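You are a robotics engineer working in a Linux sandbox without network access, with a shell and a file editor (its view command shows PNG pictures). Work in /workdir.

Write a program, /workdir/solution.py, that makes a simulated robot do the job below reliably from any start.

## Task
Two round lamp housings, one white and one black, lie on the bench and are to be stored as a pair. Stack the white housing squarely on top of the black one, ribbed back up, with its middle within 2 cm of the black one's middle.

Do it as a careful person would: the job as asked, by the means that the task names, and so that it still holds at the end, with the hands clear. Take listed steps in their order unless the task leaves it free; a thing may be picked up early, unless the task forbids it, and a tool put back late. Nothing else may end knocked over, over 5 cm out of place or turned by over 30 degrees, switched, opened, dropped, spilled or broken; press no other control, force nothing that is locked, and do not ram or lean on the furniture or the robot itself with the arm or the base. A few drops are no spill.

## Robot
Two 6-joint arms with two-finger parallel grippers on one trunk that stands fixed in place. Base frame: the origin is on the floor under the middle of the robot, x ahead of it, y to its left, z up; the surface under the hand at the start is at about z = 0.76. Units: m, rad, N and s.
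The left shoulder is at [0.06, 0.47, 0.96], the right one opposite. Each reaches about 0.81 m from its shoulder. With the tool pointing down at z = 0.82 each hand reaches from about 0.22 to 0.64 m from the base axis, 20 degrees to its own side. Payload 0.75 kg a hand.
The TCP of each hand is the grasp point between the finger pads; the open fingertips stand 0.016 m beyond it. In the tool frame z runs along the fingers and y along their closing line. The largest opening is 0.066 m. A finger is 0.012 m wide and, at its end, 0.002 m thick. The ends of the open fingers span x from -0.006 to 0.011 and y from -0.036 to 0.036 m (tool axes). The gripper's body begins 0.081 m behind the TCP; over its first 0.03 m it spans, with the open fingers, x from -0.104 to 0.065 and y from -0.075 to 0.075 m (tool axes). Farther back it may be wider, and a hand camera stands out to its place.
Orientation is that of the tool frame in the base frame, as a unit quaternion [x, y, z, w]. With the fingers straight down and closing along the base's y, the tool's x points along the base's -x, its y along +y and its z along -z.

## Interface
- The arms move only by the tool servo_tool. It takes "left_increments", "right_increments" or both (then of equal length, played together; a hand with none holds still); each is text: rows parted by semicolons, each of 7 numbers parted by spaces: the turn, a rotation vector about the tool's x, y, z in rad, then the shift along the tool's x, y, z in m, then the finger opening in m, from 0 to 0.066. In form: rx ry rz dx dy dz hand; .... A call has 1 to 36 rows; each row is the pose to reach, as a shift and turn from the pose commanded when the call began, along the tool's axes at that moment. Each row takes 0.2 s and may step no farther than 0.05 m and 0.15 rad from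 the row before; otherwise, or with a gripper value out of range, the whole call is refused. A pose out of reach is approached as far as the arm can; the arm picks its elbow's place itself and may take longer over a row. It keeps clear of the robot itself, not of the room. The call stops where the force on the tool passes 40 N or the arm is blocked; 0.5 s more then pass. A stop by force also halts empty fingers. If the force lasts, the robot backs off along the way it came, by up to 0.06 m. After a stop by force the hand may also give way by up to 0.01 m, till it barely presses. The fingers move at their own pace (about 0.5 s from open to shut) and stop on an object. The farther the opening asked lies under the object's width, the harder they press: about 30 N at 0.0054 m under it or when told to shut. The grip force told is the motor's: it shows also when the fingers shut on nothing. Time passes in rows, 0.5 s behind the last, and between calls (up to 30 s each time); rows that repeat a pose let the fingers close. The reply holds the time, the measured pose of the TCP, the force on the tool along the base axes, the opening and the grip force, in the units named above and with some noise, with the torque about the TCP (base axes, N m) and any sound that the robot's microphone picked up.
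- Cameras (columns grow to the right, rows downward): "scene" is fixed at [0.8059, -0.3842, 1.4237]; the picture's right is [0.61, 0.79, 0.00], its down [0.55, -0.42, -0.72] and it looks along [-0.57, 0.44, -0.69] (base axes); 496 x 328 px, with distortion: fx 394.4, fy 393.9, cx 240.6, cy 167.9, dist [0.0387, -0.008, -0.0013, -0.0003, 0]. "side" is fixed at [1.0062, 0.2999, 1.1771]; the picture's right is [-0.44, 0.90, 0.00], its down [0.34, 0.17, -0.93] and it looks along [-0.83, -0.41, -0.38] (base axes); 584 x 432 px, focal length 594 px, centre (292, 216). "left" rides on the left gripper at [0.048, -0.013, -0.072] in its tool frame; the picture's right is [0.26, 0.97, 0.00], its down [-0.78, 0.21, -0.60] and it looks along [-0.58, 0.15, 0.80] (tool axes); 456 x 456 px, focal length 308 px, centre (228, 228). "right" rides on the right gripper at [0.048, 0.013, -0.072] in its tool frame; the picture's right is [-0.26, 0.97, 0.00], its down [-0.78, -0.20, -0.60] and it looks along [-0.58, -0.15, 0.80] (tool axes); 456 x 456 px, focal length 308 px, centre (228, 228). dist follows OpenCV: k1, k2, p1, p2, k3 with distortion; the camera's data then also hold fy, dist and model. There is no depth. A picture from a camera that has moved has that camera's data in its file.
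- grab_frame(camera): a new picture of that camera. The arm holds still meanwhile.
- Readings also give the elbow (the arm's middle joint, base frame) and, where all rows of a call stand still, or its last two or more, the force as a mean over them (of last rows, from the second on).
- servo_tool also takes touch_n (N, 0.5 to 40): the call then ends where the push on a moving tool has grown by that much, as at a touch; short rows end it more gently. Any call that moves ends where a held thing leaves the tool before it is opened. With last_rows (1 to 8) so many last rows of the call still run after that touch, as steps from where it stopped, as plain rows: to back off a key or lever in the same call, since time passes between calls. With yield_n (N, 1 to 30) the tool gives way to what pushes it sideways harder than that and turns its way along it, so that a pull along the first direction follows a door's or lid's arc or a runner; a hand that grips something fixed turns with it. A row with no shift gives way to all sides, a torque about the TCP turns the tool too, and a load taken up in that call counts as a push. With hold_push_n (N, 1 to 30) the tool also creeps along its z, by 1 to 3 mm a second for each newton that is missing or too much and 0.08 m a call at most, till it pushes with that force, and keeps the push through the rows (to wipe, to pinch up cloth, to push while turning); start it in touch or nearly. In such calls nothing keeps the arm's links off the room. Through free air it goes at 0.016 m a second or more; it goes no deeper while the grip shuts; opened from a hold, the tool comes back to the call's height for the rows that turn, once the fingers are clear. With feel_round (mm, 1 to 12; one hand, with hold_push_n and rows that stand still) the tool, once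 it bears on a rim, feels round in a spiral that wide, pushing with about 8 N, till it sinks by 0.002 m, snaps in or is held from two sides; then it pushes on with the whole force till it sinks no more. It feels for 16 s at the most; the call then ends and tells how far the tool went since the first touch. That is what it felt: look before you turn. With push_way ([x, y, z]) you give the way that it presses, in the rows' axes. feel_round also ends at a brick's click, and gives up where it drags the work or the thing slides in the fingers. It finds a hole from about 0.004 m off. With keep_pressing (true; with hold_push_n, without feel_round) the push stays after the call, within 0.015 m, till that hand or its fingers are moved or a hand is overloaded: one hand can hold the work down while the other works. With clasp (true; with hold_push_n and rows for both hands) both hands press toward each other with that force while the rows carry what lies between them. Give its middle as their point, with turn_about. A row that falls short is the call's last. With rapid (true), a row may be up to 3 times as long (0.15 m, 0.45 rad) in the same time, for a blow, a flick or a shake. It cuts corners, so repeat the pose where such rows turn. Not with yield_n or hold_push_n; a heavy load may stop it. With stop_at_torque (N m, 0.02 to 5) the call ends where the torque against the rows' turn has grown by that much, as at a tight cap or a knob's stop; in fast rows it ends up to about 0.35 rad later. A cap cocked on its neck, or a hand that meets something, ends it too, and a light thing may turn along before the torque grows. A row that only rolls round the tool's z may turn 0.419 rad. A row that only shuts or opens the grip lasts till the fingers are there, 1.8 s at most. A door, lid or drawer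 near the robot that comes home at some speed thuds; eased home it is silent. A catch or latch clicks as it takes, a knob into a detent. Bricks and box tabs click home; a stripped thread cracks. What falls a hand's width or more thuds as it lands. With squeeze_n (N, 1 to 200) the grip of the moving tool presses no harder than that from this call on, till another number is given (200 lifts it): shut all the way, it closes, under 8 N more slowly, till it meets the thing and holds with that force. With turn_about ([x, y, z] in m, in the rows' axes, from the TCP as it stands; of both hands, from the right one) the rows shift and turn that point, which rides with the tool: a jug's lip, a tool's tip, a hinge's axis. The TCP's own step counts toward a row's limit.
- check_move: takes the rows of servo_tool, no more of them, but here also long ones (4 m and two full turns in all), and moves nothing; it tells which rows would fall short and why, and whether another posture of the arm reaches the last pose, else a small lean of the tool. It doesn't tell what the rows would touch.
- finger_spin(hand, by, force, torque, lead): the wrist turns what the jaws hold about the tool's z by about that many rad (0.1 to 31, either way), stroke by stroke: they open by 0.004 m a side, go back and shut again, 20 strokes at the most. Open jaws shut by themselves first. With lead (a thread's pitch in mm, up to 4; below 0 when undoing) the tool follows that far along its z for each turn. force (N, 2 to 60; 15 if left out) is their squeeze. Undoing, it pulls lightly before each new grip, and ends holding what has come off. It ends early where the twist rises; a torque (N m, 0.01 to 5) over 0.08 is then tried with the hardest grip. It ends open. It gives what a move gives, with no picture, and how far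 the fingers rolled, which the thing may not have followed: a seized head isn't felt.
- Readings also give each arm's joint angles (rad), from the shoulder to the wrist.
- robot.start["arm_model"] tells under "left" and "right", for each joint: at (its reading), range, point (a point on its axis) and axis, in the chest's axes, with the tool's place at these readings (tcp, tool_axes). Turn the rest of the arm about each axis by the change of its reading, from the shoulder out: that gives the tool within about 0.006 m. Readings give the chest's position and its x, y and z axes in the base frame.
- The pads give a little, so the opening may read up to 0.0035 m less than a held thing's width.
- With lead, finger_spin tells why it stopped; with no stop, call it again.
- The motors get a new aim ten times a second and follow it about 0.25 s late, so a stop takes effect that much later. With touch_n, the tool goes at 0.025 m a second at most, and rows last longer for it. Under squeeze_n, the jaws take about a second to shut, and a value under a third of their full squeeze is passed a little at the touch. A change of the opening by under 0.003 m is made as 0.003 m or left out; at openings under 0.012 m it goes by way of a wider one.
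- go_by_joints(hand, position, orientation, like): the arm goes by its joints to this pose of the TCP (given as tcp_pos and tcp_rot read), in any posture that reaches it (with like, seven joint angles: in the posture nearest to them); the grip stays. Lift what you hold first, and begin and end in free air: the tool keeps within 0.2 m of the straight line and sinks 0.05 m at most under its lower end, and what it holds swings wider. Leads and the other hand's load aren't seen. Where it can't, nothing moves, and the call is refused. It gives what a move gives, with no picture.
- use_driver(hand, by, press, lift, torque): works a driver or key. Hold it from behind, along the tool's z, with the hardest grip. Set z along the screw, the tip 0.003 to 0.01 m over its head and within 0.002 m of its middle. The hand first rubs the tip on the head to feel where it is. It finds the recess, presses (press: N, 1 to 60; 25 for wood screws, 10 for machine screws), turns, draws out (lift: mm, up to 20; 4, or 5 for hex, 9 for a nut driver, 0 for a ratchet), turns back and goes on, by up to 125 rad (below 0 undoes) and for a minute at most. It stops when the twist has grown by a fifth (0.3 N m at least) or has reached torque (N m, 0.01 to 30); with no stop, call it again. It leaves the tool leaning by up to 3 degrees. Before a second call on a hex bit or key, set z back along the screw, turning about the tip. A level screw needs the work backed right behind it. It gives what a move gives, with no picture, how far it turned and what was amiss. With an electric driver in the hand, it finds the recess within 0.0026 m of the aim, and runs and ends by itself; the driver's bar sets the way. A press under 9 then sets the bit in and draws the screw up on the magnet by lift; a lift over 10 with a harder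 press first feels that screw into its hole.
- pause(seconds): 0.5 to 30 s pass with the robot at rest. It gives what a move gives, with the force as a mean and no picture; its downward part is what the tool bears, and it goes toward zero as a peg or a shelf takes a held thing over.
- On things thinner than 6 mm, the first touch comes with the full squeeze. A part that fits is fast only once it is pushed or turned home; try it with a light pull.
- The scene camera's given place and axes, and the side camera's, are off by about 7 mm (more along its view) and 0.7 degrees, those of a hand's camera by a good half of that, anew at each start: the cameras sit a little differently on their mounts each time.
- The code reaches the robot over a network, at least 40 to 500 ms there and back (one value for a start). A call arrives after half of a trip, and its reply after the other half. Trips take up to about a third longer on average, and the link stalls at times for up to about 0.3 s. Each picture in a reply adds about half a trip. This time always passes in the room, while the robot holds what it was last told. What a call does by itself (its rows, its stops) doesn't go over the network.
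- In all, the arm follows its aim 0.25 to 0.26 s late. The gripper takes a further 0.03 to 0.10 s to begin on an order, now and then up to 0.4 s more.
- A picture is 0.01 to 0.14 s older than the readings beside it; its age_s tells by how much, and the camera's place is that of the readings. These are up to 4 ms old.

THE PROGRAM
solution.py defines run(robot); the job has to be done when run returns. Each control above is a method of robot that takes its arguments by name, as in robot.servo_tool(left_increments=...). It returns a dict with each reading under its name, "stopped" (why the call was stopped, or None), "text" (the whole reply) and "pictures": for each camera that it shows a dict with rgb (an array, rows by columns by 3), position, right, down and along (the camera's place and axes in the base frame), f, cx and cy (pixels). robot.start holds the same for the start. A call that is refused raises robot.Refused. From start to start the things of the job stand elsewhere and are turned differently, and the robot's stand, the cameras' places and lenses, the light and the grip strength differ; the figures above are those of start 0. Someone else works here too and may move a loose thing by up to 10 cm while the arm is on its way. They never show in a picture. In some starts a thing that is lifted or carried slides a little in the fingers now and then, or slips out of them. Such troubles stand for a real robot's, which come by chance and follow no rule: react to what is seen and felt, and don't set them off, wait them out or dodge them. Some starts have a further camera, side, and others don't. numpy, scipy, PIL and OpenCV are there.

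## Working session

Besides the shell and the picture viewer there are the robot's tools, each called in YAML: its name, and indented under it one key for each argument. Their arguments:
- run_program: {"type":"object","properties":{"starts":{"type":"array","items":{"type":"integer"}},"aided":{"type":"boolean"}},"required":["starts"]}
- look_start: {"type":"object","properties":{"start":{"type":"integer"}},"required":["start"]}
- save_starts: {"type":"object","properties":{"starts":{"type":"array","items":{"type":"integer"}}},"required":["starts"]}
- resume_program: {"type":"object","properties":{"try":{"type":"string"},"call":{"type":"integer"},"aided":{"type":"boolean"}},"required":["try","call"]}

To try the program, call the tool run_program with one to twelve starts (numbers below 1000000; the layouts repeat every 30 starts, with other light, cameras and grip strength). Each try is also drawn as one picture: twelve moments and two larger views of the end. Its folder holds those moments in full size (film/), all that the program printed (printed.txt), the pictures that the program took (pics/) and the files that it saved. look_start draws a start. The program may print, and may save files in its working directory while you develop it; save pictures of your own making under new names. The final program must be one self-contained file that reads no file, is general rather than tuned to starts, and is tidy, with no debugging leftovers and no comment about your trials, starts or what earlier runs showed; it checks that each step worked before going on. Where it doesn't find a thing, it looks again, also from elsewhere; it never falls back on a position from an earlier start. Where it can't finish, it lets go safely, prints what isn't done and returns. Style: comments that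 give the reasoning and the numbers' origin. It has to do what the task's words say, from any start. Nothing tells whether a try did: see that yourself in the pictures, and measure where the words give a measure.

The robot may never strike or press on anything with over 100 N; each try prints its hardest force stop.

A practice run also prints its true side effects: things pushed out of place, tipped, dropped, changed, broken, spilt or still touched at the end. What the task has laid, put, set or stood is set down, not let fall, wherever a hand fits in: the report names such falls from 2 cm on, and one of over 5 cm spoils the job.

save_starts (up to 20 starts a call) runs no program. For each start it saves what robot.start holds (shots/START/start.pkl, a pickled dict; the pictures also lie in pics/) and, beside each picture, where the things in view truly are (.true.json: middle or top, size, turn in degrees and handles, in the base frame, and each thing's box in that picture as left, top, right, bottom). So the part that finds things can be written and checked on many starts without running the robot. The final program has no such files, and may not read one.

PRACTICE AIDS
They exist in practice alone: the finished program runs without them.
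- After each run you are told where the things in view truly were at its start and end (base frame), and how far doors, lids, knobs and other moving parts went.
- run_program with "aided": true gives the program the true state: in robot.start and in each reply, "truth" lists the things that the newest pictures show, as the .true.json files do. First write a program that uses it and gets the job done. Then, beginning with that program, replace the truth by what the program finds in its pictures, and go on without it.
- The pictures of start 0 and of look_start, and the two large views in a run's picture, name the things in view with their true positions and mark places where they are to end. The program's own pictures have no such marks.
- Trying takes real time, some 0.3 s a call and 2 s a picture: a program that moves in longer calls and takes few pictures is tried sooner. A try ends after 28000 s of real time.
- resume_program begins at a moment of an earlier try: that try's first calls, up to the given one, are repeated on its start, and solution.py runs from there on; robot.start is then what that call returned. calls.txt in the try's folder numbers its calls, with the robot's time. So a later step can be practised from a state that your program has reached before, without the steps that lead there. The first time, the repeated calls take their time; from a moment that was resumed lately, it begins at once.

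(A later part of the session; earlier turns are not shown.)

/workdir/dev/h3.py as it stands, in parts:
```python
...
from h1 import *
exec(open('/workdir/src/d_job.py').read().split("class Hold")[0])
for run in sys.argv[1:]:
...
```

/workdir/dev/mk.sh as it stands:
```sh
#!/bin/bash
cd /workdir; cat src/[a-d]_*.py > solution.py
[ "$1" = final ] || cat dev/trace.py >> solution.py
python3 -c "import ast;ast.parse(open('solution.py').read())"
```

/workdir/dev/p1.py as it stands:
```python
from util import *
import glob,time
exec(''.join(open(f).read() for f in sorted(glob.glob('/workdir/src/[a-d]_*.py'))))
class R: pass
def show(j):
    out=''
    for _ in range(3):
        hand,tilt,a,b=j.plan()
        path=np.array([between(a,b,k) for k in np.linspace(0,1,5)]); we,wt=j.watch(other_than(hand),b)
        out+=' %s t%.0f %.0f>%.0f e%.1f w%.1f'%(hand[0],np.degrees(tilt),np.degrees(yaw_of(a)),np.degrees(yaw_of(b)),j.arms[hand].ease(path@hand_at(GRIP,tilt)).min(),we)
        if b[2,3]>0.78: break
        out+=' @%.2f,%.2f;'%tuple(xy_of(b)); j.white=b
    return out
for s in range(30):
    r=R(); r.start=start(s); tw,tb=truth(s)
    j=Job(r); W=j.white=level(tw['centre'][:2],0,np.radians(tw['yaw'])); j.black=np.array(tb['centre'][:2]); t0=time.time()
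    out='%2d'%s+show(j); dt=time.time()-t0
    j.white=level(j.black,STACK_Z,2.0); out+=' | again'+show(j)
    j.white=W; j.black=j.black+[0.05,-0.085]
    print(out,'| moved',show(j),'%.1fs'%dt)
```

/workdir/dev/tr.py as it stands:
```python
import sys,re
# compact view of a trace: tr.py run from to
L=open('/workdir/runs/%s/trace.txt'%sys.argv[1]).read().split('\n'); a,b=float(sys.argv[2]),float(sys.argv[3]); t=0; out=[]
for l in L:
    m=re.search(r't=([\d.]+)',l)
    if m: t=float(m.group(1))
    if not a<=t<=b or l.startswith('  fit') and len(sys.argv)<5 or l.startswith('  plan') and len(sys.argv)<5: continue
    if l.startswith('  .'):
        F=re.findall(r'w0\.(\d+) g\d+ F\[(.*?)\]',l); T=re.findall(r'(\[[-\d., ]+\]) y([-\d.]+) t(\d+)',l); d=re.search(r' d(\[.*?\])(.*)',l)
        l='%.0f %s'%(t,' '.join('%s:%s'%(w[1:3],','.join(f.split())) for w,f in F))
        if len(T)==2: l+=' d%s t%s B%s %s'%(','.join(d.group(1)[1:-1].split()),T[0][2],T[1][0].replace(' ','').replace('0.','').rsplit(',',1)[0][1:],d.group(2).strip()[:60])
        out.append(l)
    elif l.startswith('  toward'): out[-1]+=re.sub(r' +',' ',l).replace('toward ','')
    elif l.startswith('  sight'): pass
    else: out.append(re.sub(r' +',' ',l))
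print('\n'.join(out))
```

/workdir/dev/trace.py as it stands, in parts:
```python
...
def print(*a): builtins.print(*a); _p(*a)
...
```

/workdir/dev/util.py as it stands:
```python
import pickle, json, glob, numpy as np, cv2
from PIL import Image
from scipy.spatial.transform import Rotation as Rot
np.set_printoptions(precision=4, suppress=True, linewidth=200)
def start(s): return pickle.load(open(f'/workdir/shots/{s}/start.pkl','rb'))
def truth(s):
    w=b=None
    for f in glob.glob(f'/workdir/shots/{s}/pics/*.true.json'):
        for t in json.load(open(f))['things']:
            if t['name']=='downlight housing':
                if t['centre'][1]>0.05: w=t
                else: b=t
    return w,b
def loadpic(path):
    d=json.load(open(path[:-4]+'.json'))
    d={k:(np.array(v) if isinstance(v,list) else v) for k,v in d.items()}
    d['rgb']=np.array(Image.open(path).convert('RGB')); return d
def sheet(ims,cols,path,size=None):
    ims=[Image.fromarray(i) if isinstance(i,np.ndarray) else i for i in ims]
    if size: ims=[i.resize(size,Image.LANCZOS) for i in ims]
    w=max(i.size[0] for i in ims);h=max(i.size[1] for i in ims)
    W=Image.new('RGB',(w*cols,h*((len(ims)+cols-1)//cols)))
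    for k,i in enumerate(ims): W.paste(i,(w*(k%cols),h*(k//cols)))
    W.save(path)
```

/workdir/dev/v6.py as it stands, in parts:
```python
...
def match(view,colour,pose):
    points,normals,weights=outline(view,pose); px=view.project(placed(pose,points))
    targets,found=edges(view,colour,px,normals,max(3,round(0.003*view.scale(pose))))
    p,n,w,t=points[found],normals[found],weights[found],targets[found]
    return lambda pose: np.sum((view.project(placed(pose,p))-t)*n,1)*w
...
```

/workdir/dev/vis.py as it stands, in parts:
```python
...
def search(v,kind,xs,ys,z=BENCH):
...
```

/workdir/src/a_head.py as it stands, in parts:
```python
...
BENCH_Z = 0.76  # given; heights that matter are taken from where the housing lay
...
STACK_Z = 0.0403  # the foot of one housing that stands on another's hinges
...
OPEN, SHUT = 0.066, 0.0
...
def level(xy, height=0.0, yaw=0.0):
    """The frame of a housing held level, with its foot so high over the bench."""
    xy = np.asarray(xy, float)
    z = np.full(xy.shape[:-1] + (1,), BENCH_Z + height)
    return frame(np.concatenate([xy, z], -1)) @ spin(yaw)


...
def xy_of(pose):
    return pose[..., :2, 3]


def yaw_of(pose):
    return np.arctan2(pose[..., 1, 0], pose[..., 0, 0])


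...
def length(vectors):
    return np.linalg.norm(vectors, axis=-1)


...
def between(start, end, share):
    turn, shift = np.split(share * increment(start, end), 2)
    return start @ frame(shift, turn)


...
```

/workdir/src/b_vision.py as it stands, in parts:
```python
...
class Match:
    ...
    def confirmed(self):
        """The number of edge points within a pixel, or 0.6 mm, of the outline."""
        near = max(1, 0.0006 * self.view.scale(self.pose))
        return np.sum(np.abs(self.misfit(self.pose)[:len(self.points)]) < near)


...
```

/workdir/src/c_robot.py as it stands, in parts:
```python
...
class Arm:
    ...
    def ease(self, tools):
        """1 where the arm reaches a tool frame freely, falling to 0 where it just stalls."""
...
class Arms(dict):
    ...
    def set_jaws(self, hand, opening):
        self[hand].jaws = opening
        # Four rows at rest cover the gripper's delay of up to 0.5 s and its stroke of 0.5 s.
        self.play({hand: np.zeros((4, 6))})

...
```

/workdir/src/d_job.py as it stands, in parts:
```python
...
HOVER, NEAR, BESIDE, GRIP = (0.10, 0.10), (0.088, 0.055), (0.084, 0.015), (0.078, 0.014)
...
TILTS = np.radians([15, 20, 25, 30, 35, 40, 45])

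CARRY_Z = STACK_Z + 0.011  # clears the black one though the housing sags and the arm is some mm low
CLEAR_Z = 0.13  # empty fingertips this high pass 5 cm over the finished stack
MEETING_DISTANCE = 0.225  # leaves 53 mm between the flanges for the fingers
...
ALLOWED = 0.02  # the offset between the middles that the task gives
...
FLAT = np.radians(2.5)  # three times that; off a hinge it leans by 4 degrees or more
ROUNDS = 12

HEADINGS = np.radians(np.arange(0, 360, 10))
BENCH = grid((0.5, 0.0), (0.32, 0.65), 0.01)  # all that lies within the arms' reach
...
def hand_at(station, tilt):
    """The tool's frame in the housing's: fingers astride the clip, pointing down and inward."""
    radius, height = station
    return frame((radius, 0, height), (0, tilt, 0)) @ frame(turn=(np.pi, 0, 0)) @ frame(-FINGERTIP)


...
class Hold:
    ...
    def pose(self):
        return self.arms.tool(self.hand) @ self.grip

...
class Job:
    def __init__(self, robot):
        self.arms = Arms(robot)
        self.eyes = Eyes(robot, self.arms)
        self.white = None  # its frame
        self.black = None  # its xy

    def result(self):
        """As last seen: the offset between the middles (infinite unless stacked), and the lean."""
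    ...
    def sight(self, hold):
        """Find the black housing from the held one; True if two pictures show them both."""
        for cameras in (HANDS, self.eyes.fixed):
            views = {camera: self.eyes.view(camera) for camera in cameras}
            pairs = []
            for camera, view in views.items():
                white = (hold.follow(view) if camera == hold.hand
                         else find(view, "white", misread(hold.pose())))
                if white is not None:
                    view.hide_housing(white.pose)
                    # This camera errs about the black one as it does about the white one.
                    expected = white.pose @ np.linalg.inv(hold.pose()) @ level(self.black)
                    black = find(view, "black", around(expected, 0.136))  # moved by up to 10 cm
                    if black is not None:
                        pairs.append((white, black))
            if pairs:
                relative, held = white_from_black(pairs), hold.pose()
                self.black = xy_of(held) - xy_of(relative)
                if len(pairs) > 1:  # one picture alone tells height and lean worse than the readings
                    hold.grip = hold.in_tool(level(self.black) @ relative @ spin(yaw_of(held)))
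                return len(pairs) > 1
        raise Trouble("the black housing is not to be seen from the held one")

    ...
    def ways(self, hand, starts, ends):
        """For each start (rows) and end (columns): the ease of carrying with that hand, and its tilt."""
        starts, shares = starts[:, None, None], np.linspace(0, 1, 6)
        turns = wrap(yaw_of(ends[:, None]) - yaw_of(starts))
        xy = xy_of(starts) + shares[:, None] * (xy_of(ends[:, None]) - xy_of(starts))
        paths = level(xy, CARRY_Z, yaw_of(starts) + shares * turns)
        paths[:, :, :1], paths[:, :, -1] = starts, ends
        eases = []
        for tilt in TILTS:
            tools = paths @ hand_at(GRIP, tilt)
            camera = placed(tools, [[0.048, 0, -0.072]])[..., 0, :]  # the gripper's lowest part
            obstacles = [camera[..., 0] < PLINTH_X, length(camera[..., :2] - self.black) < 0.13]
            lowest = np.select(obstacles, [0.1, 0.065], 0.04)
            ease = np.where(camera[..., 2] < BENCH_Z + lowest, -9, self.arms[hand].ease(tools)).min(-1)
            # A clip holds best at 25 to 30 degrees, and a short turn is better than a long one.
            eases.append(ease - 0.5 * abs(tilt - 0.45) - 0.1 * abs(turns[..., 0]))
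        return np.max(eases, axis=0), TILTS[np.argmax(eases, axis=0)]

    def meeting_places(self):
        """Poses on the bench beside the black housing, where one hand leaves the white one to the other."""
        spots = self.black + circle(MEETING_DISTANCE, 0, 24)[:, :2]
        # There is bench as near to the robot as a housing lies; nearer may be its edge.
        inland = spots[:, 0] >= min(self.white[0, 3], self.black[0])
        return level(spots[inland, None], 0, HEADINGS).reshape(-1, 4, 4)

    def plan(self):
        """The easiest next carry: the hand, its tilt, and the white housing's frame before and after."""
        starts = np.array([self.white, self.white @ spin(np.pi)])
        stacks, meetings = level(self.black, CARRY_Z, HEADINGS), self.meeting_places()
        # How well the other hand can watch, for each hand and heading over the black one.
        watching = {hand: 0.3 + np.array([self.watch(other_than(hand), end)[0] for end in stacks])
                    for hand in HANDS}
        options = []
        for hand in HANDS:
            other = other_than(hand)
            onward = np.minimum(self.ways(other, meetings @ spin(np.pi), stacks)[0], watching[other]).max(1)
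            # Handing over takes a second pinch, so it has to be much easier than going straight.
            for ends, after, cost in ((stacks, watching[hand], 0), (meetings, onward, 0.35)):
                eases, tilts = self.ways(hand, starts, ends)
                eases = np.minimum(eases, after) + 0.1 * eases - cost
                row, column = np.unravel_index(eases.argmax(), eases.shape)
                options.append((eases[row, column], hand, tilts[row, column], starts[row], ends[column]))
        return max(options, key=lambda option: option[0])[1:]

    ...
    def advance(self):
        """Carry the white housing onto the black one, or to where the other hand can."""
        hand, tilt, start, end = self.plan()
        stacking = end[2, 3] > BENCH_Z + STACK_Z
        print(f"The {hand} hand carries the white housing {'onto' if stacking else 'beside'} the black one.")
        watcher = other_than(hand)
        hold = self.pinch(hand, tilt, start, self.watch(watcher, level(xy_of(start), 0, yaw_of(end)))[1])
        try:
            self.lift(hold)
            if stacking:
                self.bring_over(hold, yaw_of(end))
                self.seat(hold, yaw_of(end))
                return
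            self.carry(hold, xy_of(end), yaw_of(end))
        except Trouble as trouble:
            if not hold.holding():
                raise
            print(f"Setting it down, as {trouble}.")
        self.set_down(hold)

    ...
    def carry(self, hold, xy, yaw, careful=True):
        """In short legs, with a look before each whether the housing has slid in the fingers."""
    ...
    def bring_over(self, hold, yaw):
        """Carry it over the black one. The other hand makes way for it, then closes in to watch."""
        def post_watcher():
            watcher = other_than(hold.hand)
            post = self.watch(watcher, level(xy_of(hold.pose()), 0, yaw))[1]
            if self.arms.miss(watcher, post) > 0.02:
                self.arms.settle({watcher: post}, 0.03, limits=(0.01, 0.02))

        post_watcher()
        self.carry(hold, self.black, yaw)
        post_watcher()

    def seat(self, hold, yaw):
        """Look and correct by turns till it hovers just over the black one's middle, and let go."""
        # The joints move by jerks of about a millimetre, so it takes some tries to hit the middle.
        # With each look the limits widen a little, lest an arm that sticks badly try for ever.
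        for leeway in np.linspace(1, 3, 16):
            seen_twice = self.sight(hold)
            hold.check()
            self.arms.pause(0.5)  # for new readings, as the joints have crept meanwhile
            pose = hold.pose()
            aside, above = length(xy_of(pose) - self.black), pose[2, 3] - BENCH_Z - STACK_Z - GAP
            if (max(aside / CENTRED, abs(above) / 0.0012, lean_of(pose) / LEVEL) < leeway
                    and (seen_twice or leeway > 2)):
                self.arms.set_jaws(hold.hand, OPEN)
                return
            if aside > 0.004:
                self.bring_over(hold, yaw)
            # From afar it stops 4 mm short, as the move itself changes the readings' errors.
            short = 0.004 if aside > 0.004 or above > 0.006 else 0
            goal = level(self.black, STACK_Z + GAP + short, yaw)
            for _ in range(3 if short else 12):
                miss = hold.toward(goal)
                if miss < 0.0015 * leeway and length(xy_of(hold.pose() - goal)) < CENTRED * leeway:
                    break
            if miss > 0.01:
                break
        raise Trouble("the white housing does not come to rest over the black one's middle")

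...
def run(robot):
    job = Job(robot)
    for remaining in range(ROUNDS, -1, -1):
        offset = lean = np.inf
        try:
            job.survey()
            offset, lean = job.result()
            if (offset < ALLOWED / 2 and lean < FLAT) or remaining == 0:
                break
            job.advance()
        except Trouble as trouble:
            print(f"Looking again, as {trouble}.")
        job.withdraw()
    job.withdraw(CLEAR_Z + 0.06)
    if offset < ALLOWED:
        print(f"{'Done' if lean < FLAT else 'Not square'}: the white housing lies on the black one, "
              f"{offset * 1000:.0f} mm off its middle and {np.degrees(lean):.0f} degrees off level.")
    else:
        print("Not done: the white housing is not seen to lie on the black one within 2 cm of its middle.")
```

```bash
cd /workdir; cat > dev/s3.py <<'E'
import re,glob,sys,numpy as np
for f in sorted(sum([glob.glob('/workdir/runs/%s*/trace.txt'%a) for a in sys.argv[1:]],[])):
    L=open(f).read().split('\n'); prev=None; out=[]; t=0; last=''
    for l in L:
        m=re.search(r't=([\d.]+)',l)
        if m: t=float(m.group(1))
        if l.startswith('  .'): last=l
        if ' plan' in l: prev=np.zeros(5)
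        m=re.match(r'  inhand \[(.*?)\] \[(.*?)\]',l)
        if m:
            v=np.array((m.group(1)+' '+m.group(2)).split(),float)
            if np.abs(v-prev).max()>3.5: out.append('t%.0f %s %s'%(t,(v-prev).round().astype(int).tolist(),re.search(r' d(\[.*?\])',last).group(1).replace('  ',' ') if ' d[' in last else ''))
            prev=v
        if 'left the tool' in l and l.startswith('  .'): out.append('t%.0f SLIP'%t)
    print(f[14:26],'; '.join(out))
E
python3 dev/s3.py 019 020 023
```

```text
019_start10/ t29 [2, 1, -8, 0, -1] [166 434 44]
019_start11/ 
019_start13/ 
019_start14/ t33 SLIP; t56 [10, 0, -30, 0, -13] [113 252 21]; t64 [14, 0, -16, 0, -15] [ 96 213 33]; t106 SLIP
019_start15/ t28 SLIP; t72 [2, 0, -4, 0, -3] [137 311 46]; t79 SLIP
019_start16/ 
019_start18/ 
019_start19/ 
019_start5/t 
019_start7/t 
019_start8/t t18 SLIP; t44 [2, -1, -7, 0, -4] [103 362 43]
019_start9/t 
020_start14/ 
020_start8/t 
023_start20/ t127 [5, 2, -6, 1, -4] [ 14 147 48]; t127 [-2, 0, -13, 0, 7] [ 14 147 48]; t179 SLIP
023_start25/ 
```

```bash
cd /workdir; python3 dev/tr.py 023_start25 135 170 | cut -c1-130; python3 - <<'E'
p='src/d_job.py'; s=open(p).read()
s=s.replace("""CARRY_Z = STACK_Z + 0.011  # clears the black one though the housing sags and the arm is some mm low
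""","""# The far rim may hang 12 mm lower than the readings tell (5 degrees), and a slide adds up to 10 mm.
CARRY_Z = STACK_Z + 0.022
BRINK = 0.18  # between the middles, 25 mm before the carried rim comes over the black one's back
""")
s=s.replace("""                if len(pairs) > 1:  # one picture alone tells height and lean worse than the readings
""","""                # Unless it shows most of both outlines, one picture tells height and lean badly.
                if len(pairs) > 1 or min(match.confirmed() for match in pairs[0]) > 50:
""")
s=s.replace("""            eases.append(ease - 0.5 * abs(tilt - 0.45) - 0.1 * abs(turns[..., 0]))""",
"""            eases.append(ease - 3 * (tilt - 0.45) ** 2 - 0.1 * abs(turns[..., 0]))""")
s=s.replace("""        post_watcher()
        self.carry(hold, self.black, yaw)
""","""        post_watcher()
        away = xy_of(hold.pose()) - self.black
        if length(away) > BRINK + 0.01:
            # From the brink the watcher sees how the housing truly hangs, before it could touch.
            self.carry(hold, self.black + BRINK * away / length(away), yaw)
            with suppress(Trouble):
                self.sight(hold)
        self.carry(hold, self.black, yaw)
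""")
open(p,'w').write(s)
E
cd dev; python3 p1.py | cut -c1-170; cd ..; dev/mk.sh
```

```text
136 12:-7,-2,-5 d0,0,42 t0 B369,-191  off [-0.8 0.2 0.2] lean [-0.1 0.3] L[-4 32]
138 12:7,3,-2 d2,-1,42 t1 B369,-191  off [ 0.4 -0.4 0.2] lean [ 0.2 -0.3] L[-4 32]
139 12:4,2,-2 d2,-1,42 t0 B369,-191  off [ 1.4 -0.4 0.4] lean [ 0.1 -0.1] L[-4 32]
141 12:-3,0,-4 d2,0,41 t1 B369,-191  off [ 1.4 -0.1 -0.3] lean [-0.1 -0.3] L[-4 32]
142 12:-9,-4,-4 d1,0,42 t1 B369,-191  off [0.2 0. 0.4] lean [ 0. -0.] L[-4 32]
 inhand [ 0. 0.5 -0.5] [-0.1 1.2] 41/48
 rel 2 [ 0.9 0.3 42.1] [-0.2 -0.1]
146 12:10,3,-3 d2,0,42 t1 B369,-191  off [1.2 0.4 0. ] lean [-0.3 -0.3] L[-4 32]
147 12:9,3,-2 d1,0,42 t1 B369,-191  off [0.7 1. 0.6] lean [ 0.2 -0.3] L[-4 32]
149 12:-1,-1,-4 d1,0,42 t0 B369,-191  off [0.4 0.3 0.5] lean [0. 0.] L[-4 32]
 inhand [-0. 0.2 -0.7] [-0. 1.] 41/48
 rel 2 [ 0.3 0.2 42.7] [ 0.1 -0.2]
 RELEASE t=150.8 [ 0.37 0.29 42.73] [ 0.1 -0.4] yaw -50 [0.37, -0.191, 0.822] y133.0 t0 [0.369, -0.191, 0.78] y-32.0 t0 d[ 1 0 42]
153 65:0,0,-1 d2,-3,37 t2 B368,-191 
155 65:-8,-2,-4 d2,-3,37 t2 B368,-191 
 miss {'right': array([1.9, 0.3, 3.7])}
 rel 3 [ 0.8 -2.5 37.8] [0.8 1.5]
 look_round (True, '[ 0.3676 -0.1998 0.7978] lean [0.8 1.5] yaw -49', array([ 0.3668, -0.1973]), '[0.37, -0.194, 0.817] y130.0 t2 
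160 65:5,-16,3 d2,-3,37 t2 B368,-191 
 miss {'left': array([-2. , 0.9, 5.5])}
162 65:-6,-1,-6 d2,-3,37 t2 B368,-191 
Done: the white housing lies on the black one, 3 mm off its middle and 2 degrees off level.

 0 l t20 140>120 e0.7 w1.0 | again r t25 -65>-70 e1.0 w1.0 | moved  l t15 140>120 e1.0 w1.0 @0.43,-0.03; r t25 -60>-60 e1.0 w0.9 0.4s
 1 l t20 140>140 e1.0 w1.0 | again r t25 -65>-70 e1.0 w1.0 | moved  l t20 140>120 e0.9 w1.0 @0.40,0.03; r t25 -60>-60 e1.0 w1.0 0.4s
 2 l t20 140>140 e0.5 w1.0 | again r t25 -65>-70 e1.0 w1.0 | moved  l t30 140>100 e0.9 w1.0 @0.48,0.03; r t25 -80>-80 e1.0 w1.0 0.4s
 3 l t15 140>130 e1.0 w0.8 | again r t25 -65>-70 e1.0 w1.0 | moved  l t15 140>80 e1.0 w1.0 @0.51,0.06; r t25 -100>-100 e1.0 w0.8 0.4s
 4 l t20 140>100 e1.0 w1.0 @0.47,0.05; r t25 -80>-80 e1.0 w1.0 | again r t25 -65>-70 e1.0 w1.0 | moved  l t20 140>100 e0.9 w1.0 @0.52,-0.04; r t25 -80>-70 e1.0 w0.6 0.7s
 5 l t15 140>140 e1.0 w1.0 | again r t25 -65>-70 e1.0 w1.0 | moved  l t15 140>130 e1.0 w1.0 @0.37,0.00; r t25 -50>-50 e1.0 w1.0 0.4s
 6 l t15 140>140 e0.9 w0.8 | again r t25 -65>-70 e1.0 w1.0 | moved  l t45 140>90 e1.0 w1.0 0.4s
 7 l t20 140>100 e1.0 w1.0 @0.47,0.05; r t30 -80>-80 e0.9 w1.0 | again r t25 -65>-70 e1.0 w1.0 | moved  l t20 140>100 e0.9 w1.0 @0.52,-0.03; r t30 -80>-70 e1.0 w0.6 0.7s
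 8 l t15 140>140 e0.9 w0.9 | again r t25 -65>-70 e1.0 w1.0 | moved  l t40 140>80 e1.0 w1.0 0.4s
 9 l t15 140>120 e0.9 w1.0 | again r t25 -65>-70 e1.0 w1.0 | moved  l t15 140>130 e1.0 w1.0 @0.40,-0.01; r t25 -50>-50 e1.0 w0.9 0.4s
10 l t20 140>140 e0.7 w1.0 | again r t25 -65>-70 e1.0 w1.0 | moved  l t20 140>120 e0.9 w1.0 0.4s
11 l t20 140>100 e1.0 w1.0 @0.46,0.03; r t25 -80>-80 e1.0 w0.9 | again r t25 -65>-70 e1.0 w1.0 | moved  l t20 140>110 e1.0 w1.0 @0.51,-0.05; r t30 -70>-70 e0.8 w0.6 0.7s
12 l t20 140>120 e0.6 w1.0 | again r t25 -65>-70 e1.0 w1.0 | moved  l t20 140>100 e1.0 w1.0 @0.50,0.01; r t30 -80>-80 e1.0 w0.8 0.3s
13 l t20 140>140 e1.0 w0.8 | again r t25 -65>-70 e1.0 w1.0 | moved  l t20 140>90 e1.0 w1.0 @0.50,0.03; r t25 -90>-90 e1.0 w0.8 0.4s
14 l t15 140>110 e0.9 w1.0 | again r t25 -65>-70 e1.0 w1.0 | moved  l t15 140>140 e1.0 w1.0 @0.36,-0.03; r t25 -40>-40 e1.0 w0.8 0.3s
15 l t20 140>120 e0.8 w1.0 | again r t25 -65>-70 e1.0 w1.0 | moved  l t20 140>130 e1.0 w1.0 @0.42,-0.03; r t25 -50>-50 e1.0 w0.9 0.4s
16 l t25 140>100 e0.6 w1.0 | again r t25 -65>-70 e1.0 w1.0 | moved  l t30 140>100 e0.8 w1.0 @0.53,-0.06; r t25 -80>-80 e1.0 w0.9 0.4s
17 l t20 140>140 e0.4 w1.0 | again r t25 -65>-70 e1.0 w0.9 | moved  l t30 140>90 e0.8 w1.0 0.4s
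18 l t15 140>140 e0.9 w0.8 | again r t25 -65>-70 e1.0 w1.0 | moved  l t40 140>90 e1.0 w1.0 @0.51,0.05; l t35 90>110 e1.0 w1.0 0.4s
19 l t15 140>140 e1.0 w0.8 | again r t25 -65>-70 e1.0 w1.0 | moved  l t15 140>100 e1.0 w1.0 @0.46,0.04; r t25 -80>-80 e1.0 w0.9 0.4s
20 l t20 140>100 e1.0 w1.0 @0.44,0.06; r t25 -80>-80 e1.0 w1.0 | again r t25 -65>-70 e1.0 w1.0 | moved  l t20 140>110 e1.0 w1.0 @0.49,-0.03; r t30 -70>-70 e1.0 w0.7 0.7s
21 l t20 140>100 e1.0 w1.0 @0.45,0.07; r t30 -80>-80 e1.0 w1.0 | again r t25 -65>-70 e1.0 w1.0 | moved  l t20 140>100 e1.0 w1.0 @0.50,-0.02; r t25 -80>-70 e1.0 w0.7 0.7s
22 l t20 140>110 e1.0 w1.0 @0.43,0.03; r t25 -70>-70 e1.0 w1.0 | again r t25 -65>-70 e1.0 w1.0 | moved  l t20 140>110 e1.0 w1.0 @0.48,-0.05; r t25 -70>-70 e1.0 w0.6 0.7s
23 l t20 140>90 e1.0 w1.0 @0.47,0.09; r t30 -90>-90 e1.0 w1.0 | again r t25 -65>-70 e1.0 w1.0 | moved  l t20 140>90 e1.0 w1.0 @0.52,0.00; r t25 -90>-70 e1.0 w0.7 0.7s
24 l t15 140>140 e1.0 w0.8 | again r t25 -65>-70 e1.0 w1.0 | moved  l t15 140>100 e1.0 w1.0 @0.45,0.09; l t30 100>110 e1.0 w1.0 0.3s
25 l t15 140>130 e1.0 w1.0 @0.37,0.03; r t25 -50>-50 e1.0 w1.0 | again r t25 -65>-70 e1.0 w1.0 | moved  l t15 140>130 e1.0 w1.0 @0.42,-0.05; r t25 -50>-50 e1.0 w0.7 0.7s
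26 l t20 140>90 e1.0 w1.0 @0.46,0.09; r t30 -90>-90 e1.0 w1.0 | again r t25 -65>-70 e1.0 w1.0 | moved  l t20 140>100 e1.0 w1.0 @0.51,0.01; r t30 -80>-80 e0.9 w0.8 0.7s
27 l t20 140>90 e1.0 w1.0 @0.47,0.07; r t25 -90>-90 e1.0 w0.9 | again r t25 -65>-70 e1.0 w1.0 | moved  l t20 140>100 e1.0 w1.0 @0.52,-0.01; r t30 -80>-70 e1.0 w0.7 0.7s
28 l t20 140>120 e1.0 w1.0 @0.41,-0.00; r t25 -60>-60 e1.0 w1.0 | again r t25 -65>-70 e1.0 w1.0 | moved  l t20 140>120 e1.0 w1.0 @0.46,-0.09; r t25 -60>-60 e1.0 w0.6 0.7s
29 l t15 140>140 e1.0 w1.0 | again r t25 -65>-70 e1.0 w1.0 | moved  l t15 140>110 e1.0 w1.0 @0.44,0.03; r t25 -70>-70 e1.0 w1.0 0.4s
```

```bash
cd /workdir; python3 - <<'E'
p='src/d_job.py'; s=open(p).read()
s=s.replace("""        starts, shares = starts[:, None, None], np.linspace(0, 1, 6)
""","""        starts, shares = starts[:, None, None], np.r_[0, np.linspace(0, 1, 6), 1]
""")
s=s.replace("level(self.black, CARRY_Z, HEADINGS), self.meeting_places()","level(self.black, STACK_Z, HEADINGS), self.meeting_places()")
s=s.replace("stacking = end[2, 3] > BENCH_Z + STACK_Z\n","stacking = end[2, 3] > BENCH_Z + STACK_Z / 2\n")
open(p,'w').write(s)
E
cd dev; python3 p1.py | cut -c1-170; cd ..; dev/mk.sh
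```

```text
 0 l t20 140>120 e0.8 w1.0 | again r t25 -65>-70 e1.0 w1.0 | moved  l t15 140>120 e1.0 w1.0 @0.43,-0.03; r t25 -60>-60 e1.0 w0.9 0.5s
 1 l t20 140>140 e1.0 w1.0 | again r t25 -65>-70 e1.0 w1.0 | moved  l t20 140>120 e0.9 w1.0 @0.40,0.03; r t25 -60>-60 e1.0 w1.0 0.5s
 2 l t20 140>140 e0.4 w1.0 | again r t25 -65>-70 e1.0 w1.0 | moved  l t30 140>100 e0.9 w1.0 @0.48,0.03; r t25 -80>-80 e1.0 w1.0 0.5s
 3 l t15 140>130 e1.0 w0.8 | again r t25 -65>-70 e1.0 w1.0 | moved  l t15 140>80 e1.0 w1.0 @0.51,0.06; r t30 -100>-100 e1.0 w0.8 0.5s
 4 l t20 140>100 e1.0 w1.0 @0.47,0.05; r t30 -80>-80 e1.0 w1.0 | again r t25 -65>-70 e1.0 w1.0 | moved  l t20 140>100 e0.9 w1.0 @0.52,-0.04; r t25 -80>-70 e1.0 w0.6 1.0s
 5 l t15 140>140 e1.0 w1.0 | again r t25 -65>-70 e1.0 w1.0 | moved  l t15 140>130 e1.0 w1.0 @0.37,0.00; r t25 -50>-50 e1.0 w1.0 0.5s
 6 l t15 140>140 e0.9 w0.8 | again r t25 -65>-70 e1.0 w1.0 | moved  l t45 140>90 e1.0 w1.0 0.5s
 7 l t20 140>90 e1.0 w1.0 @0.47,0.05; r t25 -90>-90 e1.0 w0.9 | again r t25 -65>-70 e1.0 w1.0 | moved  l t25 140>100 e0.8 w1.0 @0.52,-0.03; r t30 -80>-70 e1.0 w0.6 1.0s
 8 l t15 140>140 e0.9 w0.9 | again r t25 -65>-70 e1.0 w1.0 | moved  l t40 140>80 e1.0 w1.0 0.5s
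 9 l t15 140>120 e1.0 w1.0 | again r t25 -65>-70 e1.0 w1.0 | moved  l t15 140>130 e1.0 w1.0 @0.40,-0.01; r t25 -50>-50 e1.0 w0.9 0.5s
10 l t20 140>140 e0.6 w1.0 | again r t25 -65>-70 e1.0 w1.0 | moved  l t20 140>120 e0.8 w1.0 0.5s
11 l t20 140>100 e1.0 w1.0 @0.46,0.03; r t25 -80>-80 e1.0 w0.9 | again r t25 -65>-70 e1.0 w1.0 | moved  l t20 140>110 e1.0 w1.0 @0.51,-0.05; r t30 -70>-70 e0.8 w0.6 1.0s
12 l t20 140>120 e0.7 w1.0 | again r t25 -65>-70 e1.0 w1.0 | moved  l t20 140>100 e1.0 w1.0 @0.50,0.01; r t30 -80>-80 e1.0 w0.8 0.5s
13 l t20 140>140 e1.0 w0.8 | again r t25 -65>-70 e1.0 w1.0 | moved  l t20 140>90 e1.0 w1.0 @0.50,0.03; r t25 -90>-90 e1.0 w0.8 0.5s
14 l t15 140>110 e1.0 w1.0 | again r t25 -65>-70 e1.0 w1.0 | moved  l t15 140>140 e1.0 w1.0 @0.36,-0.03; r t25 -40>-40 e1.0 w0.8 0.5s
15 l t20 140>120 e0.9 w1.0 | again r t25 -65>-70 e1.0 w1.0 | moved  l t20 140>120 e1.0 w1.0 @0.42,-0.03; r t25 -60>-60 e1.0 w0.9 0.5s
16 l t25 140>100 e0.5 w1.0 | again r t25 -65>-70 e1.0 w1.0 | moved  l t30 140>100 e0.8 w1.0 @0.53,-0.06; r t25 -80>-80 e1.0 w0.9 0.5s
17 l t20 140>140 e0.4 w1.0 | again r t25 -65>-70 e1.0 w0.9 | moved  l t30 140>90 e0.7 w1.0 0.5s
18 l t15 140>140 e0.9 w0.8 | again r t25 -65>-70 e1.0 w1.0 | moved  l t15 140>100 e0.9 w1.0 @0.45,0.06; r t30 -80>-80 e1.0 w1.0 0.5s
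19 l t15 140>140 e1.0 w0.8 | again r t25 -65>-70 e1.0 w1.0 | moved  l t15 140>100 e1.0 w1.0 @0.46,0.04; r t25 -80>-80 e1.0 w0.9 0.5s
20 l t20 140>100 e1.0 w1.0 @0.44,0.06; r t25 -80>-80 e1.0 w1.0 | again r t25 -65>-70 e1.0 w1.0 | moved  l t20 140>100 e1.0 w1.0 @0.49,-0.03; r t25 -80>-70 e1.0 w0.7 1.0s
21 l t20 140>100 e1.0 w1.0 @0.45,0.07; r t30 -80>-80 e1.0 w1.0 | again r t25 -65>-70 e1.0 w1.0 | moved  l t20 140>100 e1.0 w1.0 @0.50,-0.02; r t25 -80>-70 e1.0 w0.7 1.0s
22 l t20 140>110 e1.0 w1.0 @0.43,0.03; r t25 -70>-70 e1.0 w1.0 | again r t25 -65>-70 e1.0 w1.0 | moved  l t20 140>110 e1.0 w1.0 @0.48,-0.05; r t25 -70>-70 e1.0 w0.6 1.0s
23 l t20 140>90 e1.0 w1.0 @0.47,0.09; r t30 -90>-90 e1.0 w1.0 | again r t25 -65>-70 e1.0 w1.0 | moved  l t20 140>90 e1.0 w1.0 @0.52,0.00; r t25 -90>-70 e1.0 w0.7 1.0s
24 l t15 140>140 e1.0 w0.8 | again r t25 -65>-70 e1.0 w1.0 | moved  l t15 140>90 e1.0 w1.0 @0.45,0.09; r t25 -90>-90 e1.0 w1.0 0.5s
25 l t15 140>130 e1.0 w1.0 @0.37,0.03; r t30 -50>-50 e1.0 w1.0 | again r t25 -65>-70 e1.0 w1.0 | moved  l t15 140>130 e1.0 w1.0 @0.42,-0.05; r t25 -50>-50 e1.0 w0.7 1.0s
26 l t20 140>90 e1.0 w1.0 @0.46,0.09; r t30 -90>-90 e1.0 w1.0 | again r t25 -65>-70 e1.0 w1.0 | moved  l t20 140>90 e1.0 w1.0 @0.51,0.01; r t25 -90>-90 e1.0 w0.8 1.0s
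27 l t20 140>90 e1.0 w1.0 @0.47,0.07; r t25 -90>-90 e1.0 w0.9 | again r t25 -65>-70 e1.0 w1.0 | moved  l t20 140>100 e1.0 w1.0 @0.52,-0.01; r t30 -80>-80 e1.0 w0.6 1.0s
28 l t20 140>120 e1.0 w1.0 @0.41,-0.00; r t25 -60>-60 e1.0 w1.0 | again r t25 -65>-70 e1.0 w1.0 | moved  l t20 140>120 e1.0 w1.0 @0.46,-0.09; r t25 -60>-60 e1.0 w0.6 1.0s
29 l t15 140>140 e1.0 w1.0 | again r t25 -65>-70 e1.0 w1.0 | moved  l t15 140>110 e1.0 w1.0 @0.44,0.03; r t30 -70>-70 e1.0 w1.0 0.5s
```

```bash
cd /workdir/dev; cat > p3.py <<'E'
from util import *
import glob,time
exec(''.join(open(f).read() for f in sorted(glob.glob('/workdir/src/[a-d]_*.py'))))
class R: pass
for s in (2,17,16,10):
    r=R(); r.start=start(s); tw,tb=truth(s)
    j=Job(r); W=j.white=level(tw['centre'][:2],0,np.radians(tw['yaw'])); j.black=np.array(tb['centre'][:2])
    hand,tilt,a,b=j.plan(); print(s,tw['centre'],tb['centre'])
    path=np.array([a]+[between(level(xy_of(a),CARRY_Z,yaw_of(a)),level(xy_of(b),CARRY_Z,yaw_of(b)),k) for k in np.linspace(0,1,6)]+[b])
    for t in TILTS: print(round(np.degrees(t)),j.arms[hand].ease(path@hand_at(GRIP,t)).round(2),j.arms[hand].ease(a@hand_at(HOVER,t)).round(2))
E
python3 p3.py
```

```text
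2 [0.468, 0.422, 0.781] [0.367, -0.106, 0.78]
15 [1. 1. 1. 1. 1. 1. 1. 1.] 1.0
20 [0.96 1.   1.   1.   1.   1.   1.   1.  ] 1.0
25 [0.93 1.   0.89 0.56 0.84 1.   1.   1.  ] 1.0
30 [1.   1.   0.67 0.05 0.33 1.   1.   1.  ] 1.0
35 [ 1.    1.    0.65 -0.34 -0.12  0.66  1.    1.  ] 1.0
40 [ 1.    1.    0.85 -0.07 -0.17  0.45  1.    1.  ] 1.0
45 [1.   1.   1.   0.52 0.28 0.51 1.   0.98] 1.0
17 [0.468, 0.422, 0.781] [0.331, -0.067, 0.78]
15 [1. 1. 1. 1. 1. 1. 1. 1.] 1.0
20 [0.96 1.   1.   0.99 1.   1.   1.   1.  ] 1.0
25 [0.94 1.   0.9  0.49 0.68 1.   1.   1.  ] 1.0
30 [1.   1.   0.71 0.   0.18 0.83 1.   1.  ] 1.0
35 [ 1.    1.    0.71 -0.3  -0.2   0.54  1.    1.  ] 1.0
40 [ 1.    1.    0.92  0.03 -0.07  0.46  1.    0.99] 1.0
45 [1.   1.   1.   0.62 0.44 0.66 1.   1.  ] 1.0
16 [0.468, 0.422, 0.781] [0.364, -0.166, 0.78]
15 [1.   1.   1.   1.   1.   1.   0.32 0.39] 1.0
20 [0.96 1.   1.   1.   1.   1.   0.76 0.83] 1.0
25 [0.93 1.   1.   1.   1.   1.   1.   1.  ] 1.0
30 [1.   1.   1.   0.72 0.77 1.   1.   1.  ] 1.0
35 [1.   1.   1.   0.6  0.46 0.8  1.   1.  ] 1.0
40 [1.   1.   1.   0.72 0.39 0.48 1.   1.  ] 1.0
45 [1.   1.   1.   1.   0.6  0.39 0.8  0.68] 1.0
10 [0.518, 0.372, 0.781] [0.352, -0.061, 0.78]
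15 [1. 1. 1. 1. 1. 1. 1. 1.] 1.0
20 [1. 1. 1. 1. 1. 1. 1. 1.] 1.0
25 [0.83 1.   0.94 0.68 0.83 1.   1.   1.  ] 1.0
30 [0.82 1.   0.62 0.17 0.3  0.84 1.   1.  ] 1.0
35 [ 0.99  1.    0.48 -0.26 -0.19  0.48  1.    1.  ] 1.0
40 [ 1.    1.    0.6  -0.15 -0.27  0.32  0.97  0.85] 1.0
45 [1.   1.   0.94 0.39 0.22 0.47 0.93 0.89] 1.0
```

```bash
cd /workdir; python3 - <<'E'
p='src/d_job.py'; s=open(p).read()
s=s.replace("""ROUNDS = 12
""","""ROUNDS = 12
SEATINGS = 4  # each may nudge the black one by up to 1 cm, and it has to stay within 5 cm
""")
s=s.replace("""        self.black = None  # its xy
""","""        self.black = None  # its xy
        self.seatings = 0
""")
s=s.replace("""                self.arms.set_jaws(hold.hand, OPEN)
                return
""","""                self.seatings += 1
                self.arms.set_jaws(hold.hand, OPEN)
                return
""")
s=s.replace("""            if (offset < ALLOWED / 2 and lean < FLAT) or remaining == 0:
""","""            if remaining == 0 or (offset < ALLOWED / 2 and (lean < FLAT or job.seatings >= SEATINGS)):
""")
open(p,'w').write(s)
E
dev/mk.sh
```

```text
(no output)
```

run_program:
  starts: [20,2]
  aided: true

```text
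start 20: the program ran to its end; ended at 196 s after 143 calls; force stops 0; side effects: none; picture: runs/024_start20/film.png
truly, at the start (base frame, m): downlight housing middle [0.568, 0.222, 0.781], turned 140.0 degrees; downlight housing middle [0.437, -0.167, 0.78], turned 120.0 degrees; spring clip middle [0.398, -0.098, 0.783], turned to -0.0 degrees (shut 0.0, open 145.0); spring clip middle [0.476, -0.236, 0.783], turned to -0.0 degrees (shut 0.0, open 145.0); spring clip middle [0.508, 0.273, 0.785], turned to -0.0 degrees (shut 0.0, open 145.0); spring clip middle [0.629, 0.171, 0.783], turned to -0.0 degrees (shut 0.0, open 145.0)
truly, at the end (base frame, m): downlight housing middle [0.437, -0.167, 0.819], turned 101.0 degrees; downlight housing middle [0.437, -0.167, 0.78], turned 120.0 degrees; spring clip middle [0.452, -0.245, 0.822], turned to -0.0 degrees (shut 0.0, open 145.0); spring clip middle [0.421, -0.089, 0.822], turned to -0.0 degrees (shut 0.0, open 145.0); spring clip middle [0.476, -0.236, 0.783], turned to -0.0 degrees (shut 0.0, open 145.0); spring clip middle [0.398, -0.098, 0.783], turned to -0.0 degrees (shut 0.0, open 145.0); polybag middle [0.475, -0.646, 0.76]
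truly, parts that move: spring clip turns from 0 (shut) to 145 (open) degrees: -0 at the start, -0 to -0 on the way, -0 at the end; spring clip turns from 0 (shut) to 145 (open) degrees: -0 at the start, -0 to -0 on the way, -0 at the end; spring clip turns from 0 (shut) to 145 (open) degrees: -0 at the start, -0 to -0 on the way, -0 at the end; spring clip turns from 0 (shut) to 145 (open) degrees: -0 at the start, -0 to -0 on the way, -0 at the end; spring clip turns from 0 (shut) to 145 (open) degrees: 0.9 at the start, 0.9 to 0.9 on the way, 0.9 at the end; spring clip turns from 0 (shut) to 145 (open) degrees: -0 at the start, -0 to -0 on the way, -0 at the end; spring clip turns from 0 (shut) to 145 (open) degrees: -0 at the start, -0 to -0 on the way, -0 at the end; spring clip turns from 0 (shut) to 145 (open) degrees: -0 at the start, -0 to -0 on the way, -0 at the end
The left hand carries the white housing beside the black one.
The right hand carries the white housing onto the black one.
Setting it down, as the white housing has swung down in the fingers.
The right hand carries the white housing onto the black one.
Done: the white housing lies on the black one, 0 mm off its middle and 0 degrees off level.

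start 2: the program ran to its end; ended at 303 s after 192 calls; force stops 2, the hardest at 40 N; side effects: none; picture: runs/024_start2/film.png
truly, at the start (base frame, m): downlight housing middle [0.468, 0.422, 0.781], turned 140.0 degrees; downlight housing middle [0.367, -0.106, 0.78], turned 95.0 degrees; spring clip middle [0.359, -0.027, 0.783], turned to -0.0 degrees (shut 0.0, open 145.0); spring clip middle [0.529, 0.371, 0.783], turned to -0.0 degrees (shut 0.0, open 145.0); spring clip middle [0.408, 0.473, 0.785], turned to -0.0 degrees (shut 0.0, open 145.0); spring clip middle [0.375, -0.185, 0.783], turned to -0.0 degrees (shut 0.0, open 145.0)
truly, at the end (base frame, m): downlight housing middle [0.367, -0.106, 0.819], turned -116.0 degrees; downlight housing middle [0.367, -0.106, 0.78], turned 95.0 degrees; spring clip middle [0.332, -0.177, 0.822], turned to -0.0 degrees (shut 0.0, open 145.0); spring clip middle [0.402, -0.035, 0.822], turned to -0.0 degrees (shut 0.0, open 145.0); spring clip middle [0.375, -0.185, 0.783], turned to -0.0 degrees (shut 0.0, open 145.0); spring clip middle [0.359, -0.027, 0.783], turned to -0.0 degrees (shut 0.0, open 145.0); polybag middle [0.375, -0.446, 0.76]
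truly, parts that move: spring clip turns from 0 (shut) to 145 (open) degrees: -0 at the start, -0 to -0 on the way, -0 at the end; spring clip turns from 0 (shut) to 145 (open) degrees: -0 at the start, -0 to -0 on the way, -0 at the end; spring clip turns from 0 (shut) to 145 (open) degrees: -0 at the start, -0 to -0 on the way, -0 at the end; spring clip turns from 0 (shut) to 145 (open) degrees: -0 at the start, -0 to -0 on the way, -0 at the end; spring clip turns from 0 (shut) to 145 (open) degrees: -0 at the start, -0 to -0 on the way, -0 at the end; spring clip turns from 0 (shut) to 145 (open) degrees: -0 at the start, -0 to -0 on the way, -0 at the end; spring clip turns from 0 (shut) to 145 (open) degrees: -0 at the start, -0 to -0 on the way, -0 at the end; spring clip turns from 0 (shut) to 145 (open) degrees: -0 at the start, -0 to -0 on the way, -0 at the end
The left hand carries the white housing onto the black one.
Setting it down, as a move did not run to its end: stopped in row 9 (left hand): the force on the tool passed its limit at 40 N (the readings are from after the stop); the commanded pose is now the measured one.
The right hand carries the white housing onto the black one.
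Done: the white housing lies on the black one, 0 mm off its middle and 0 degrees off level.
```

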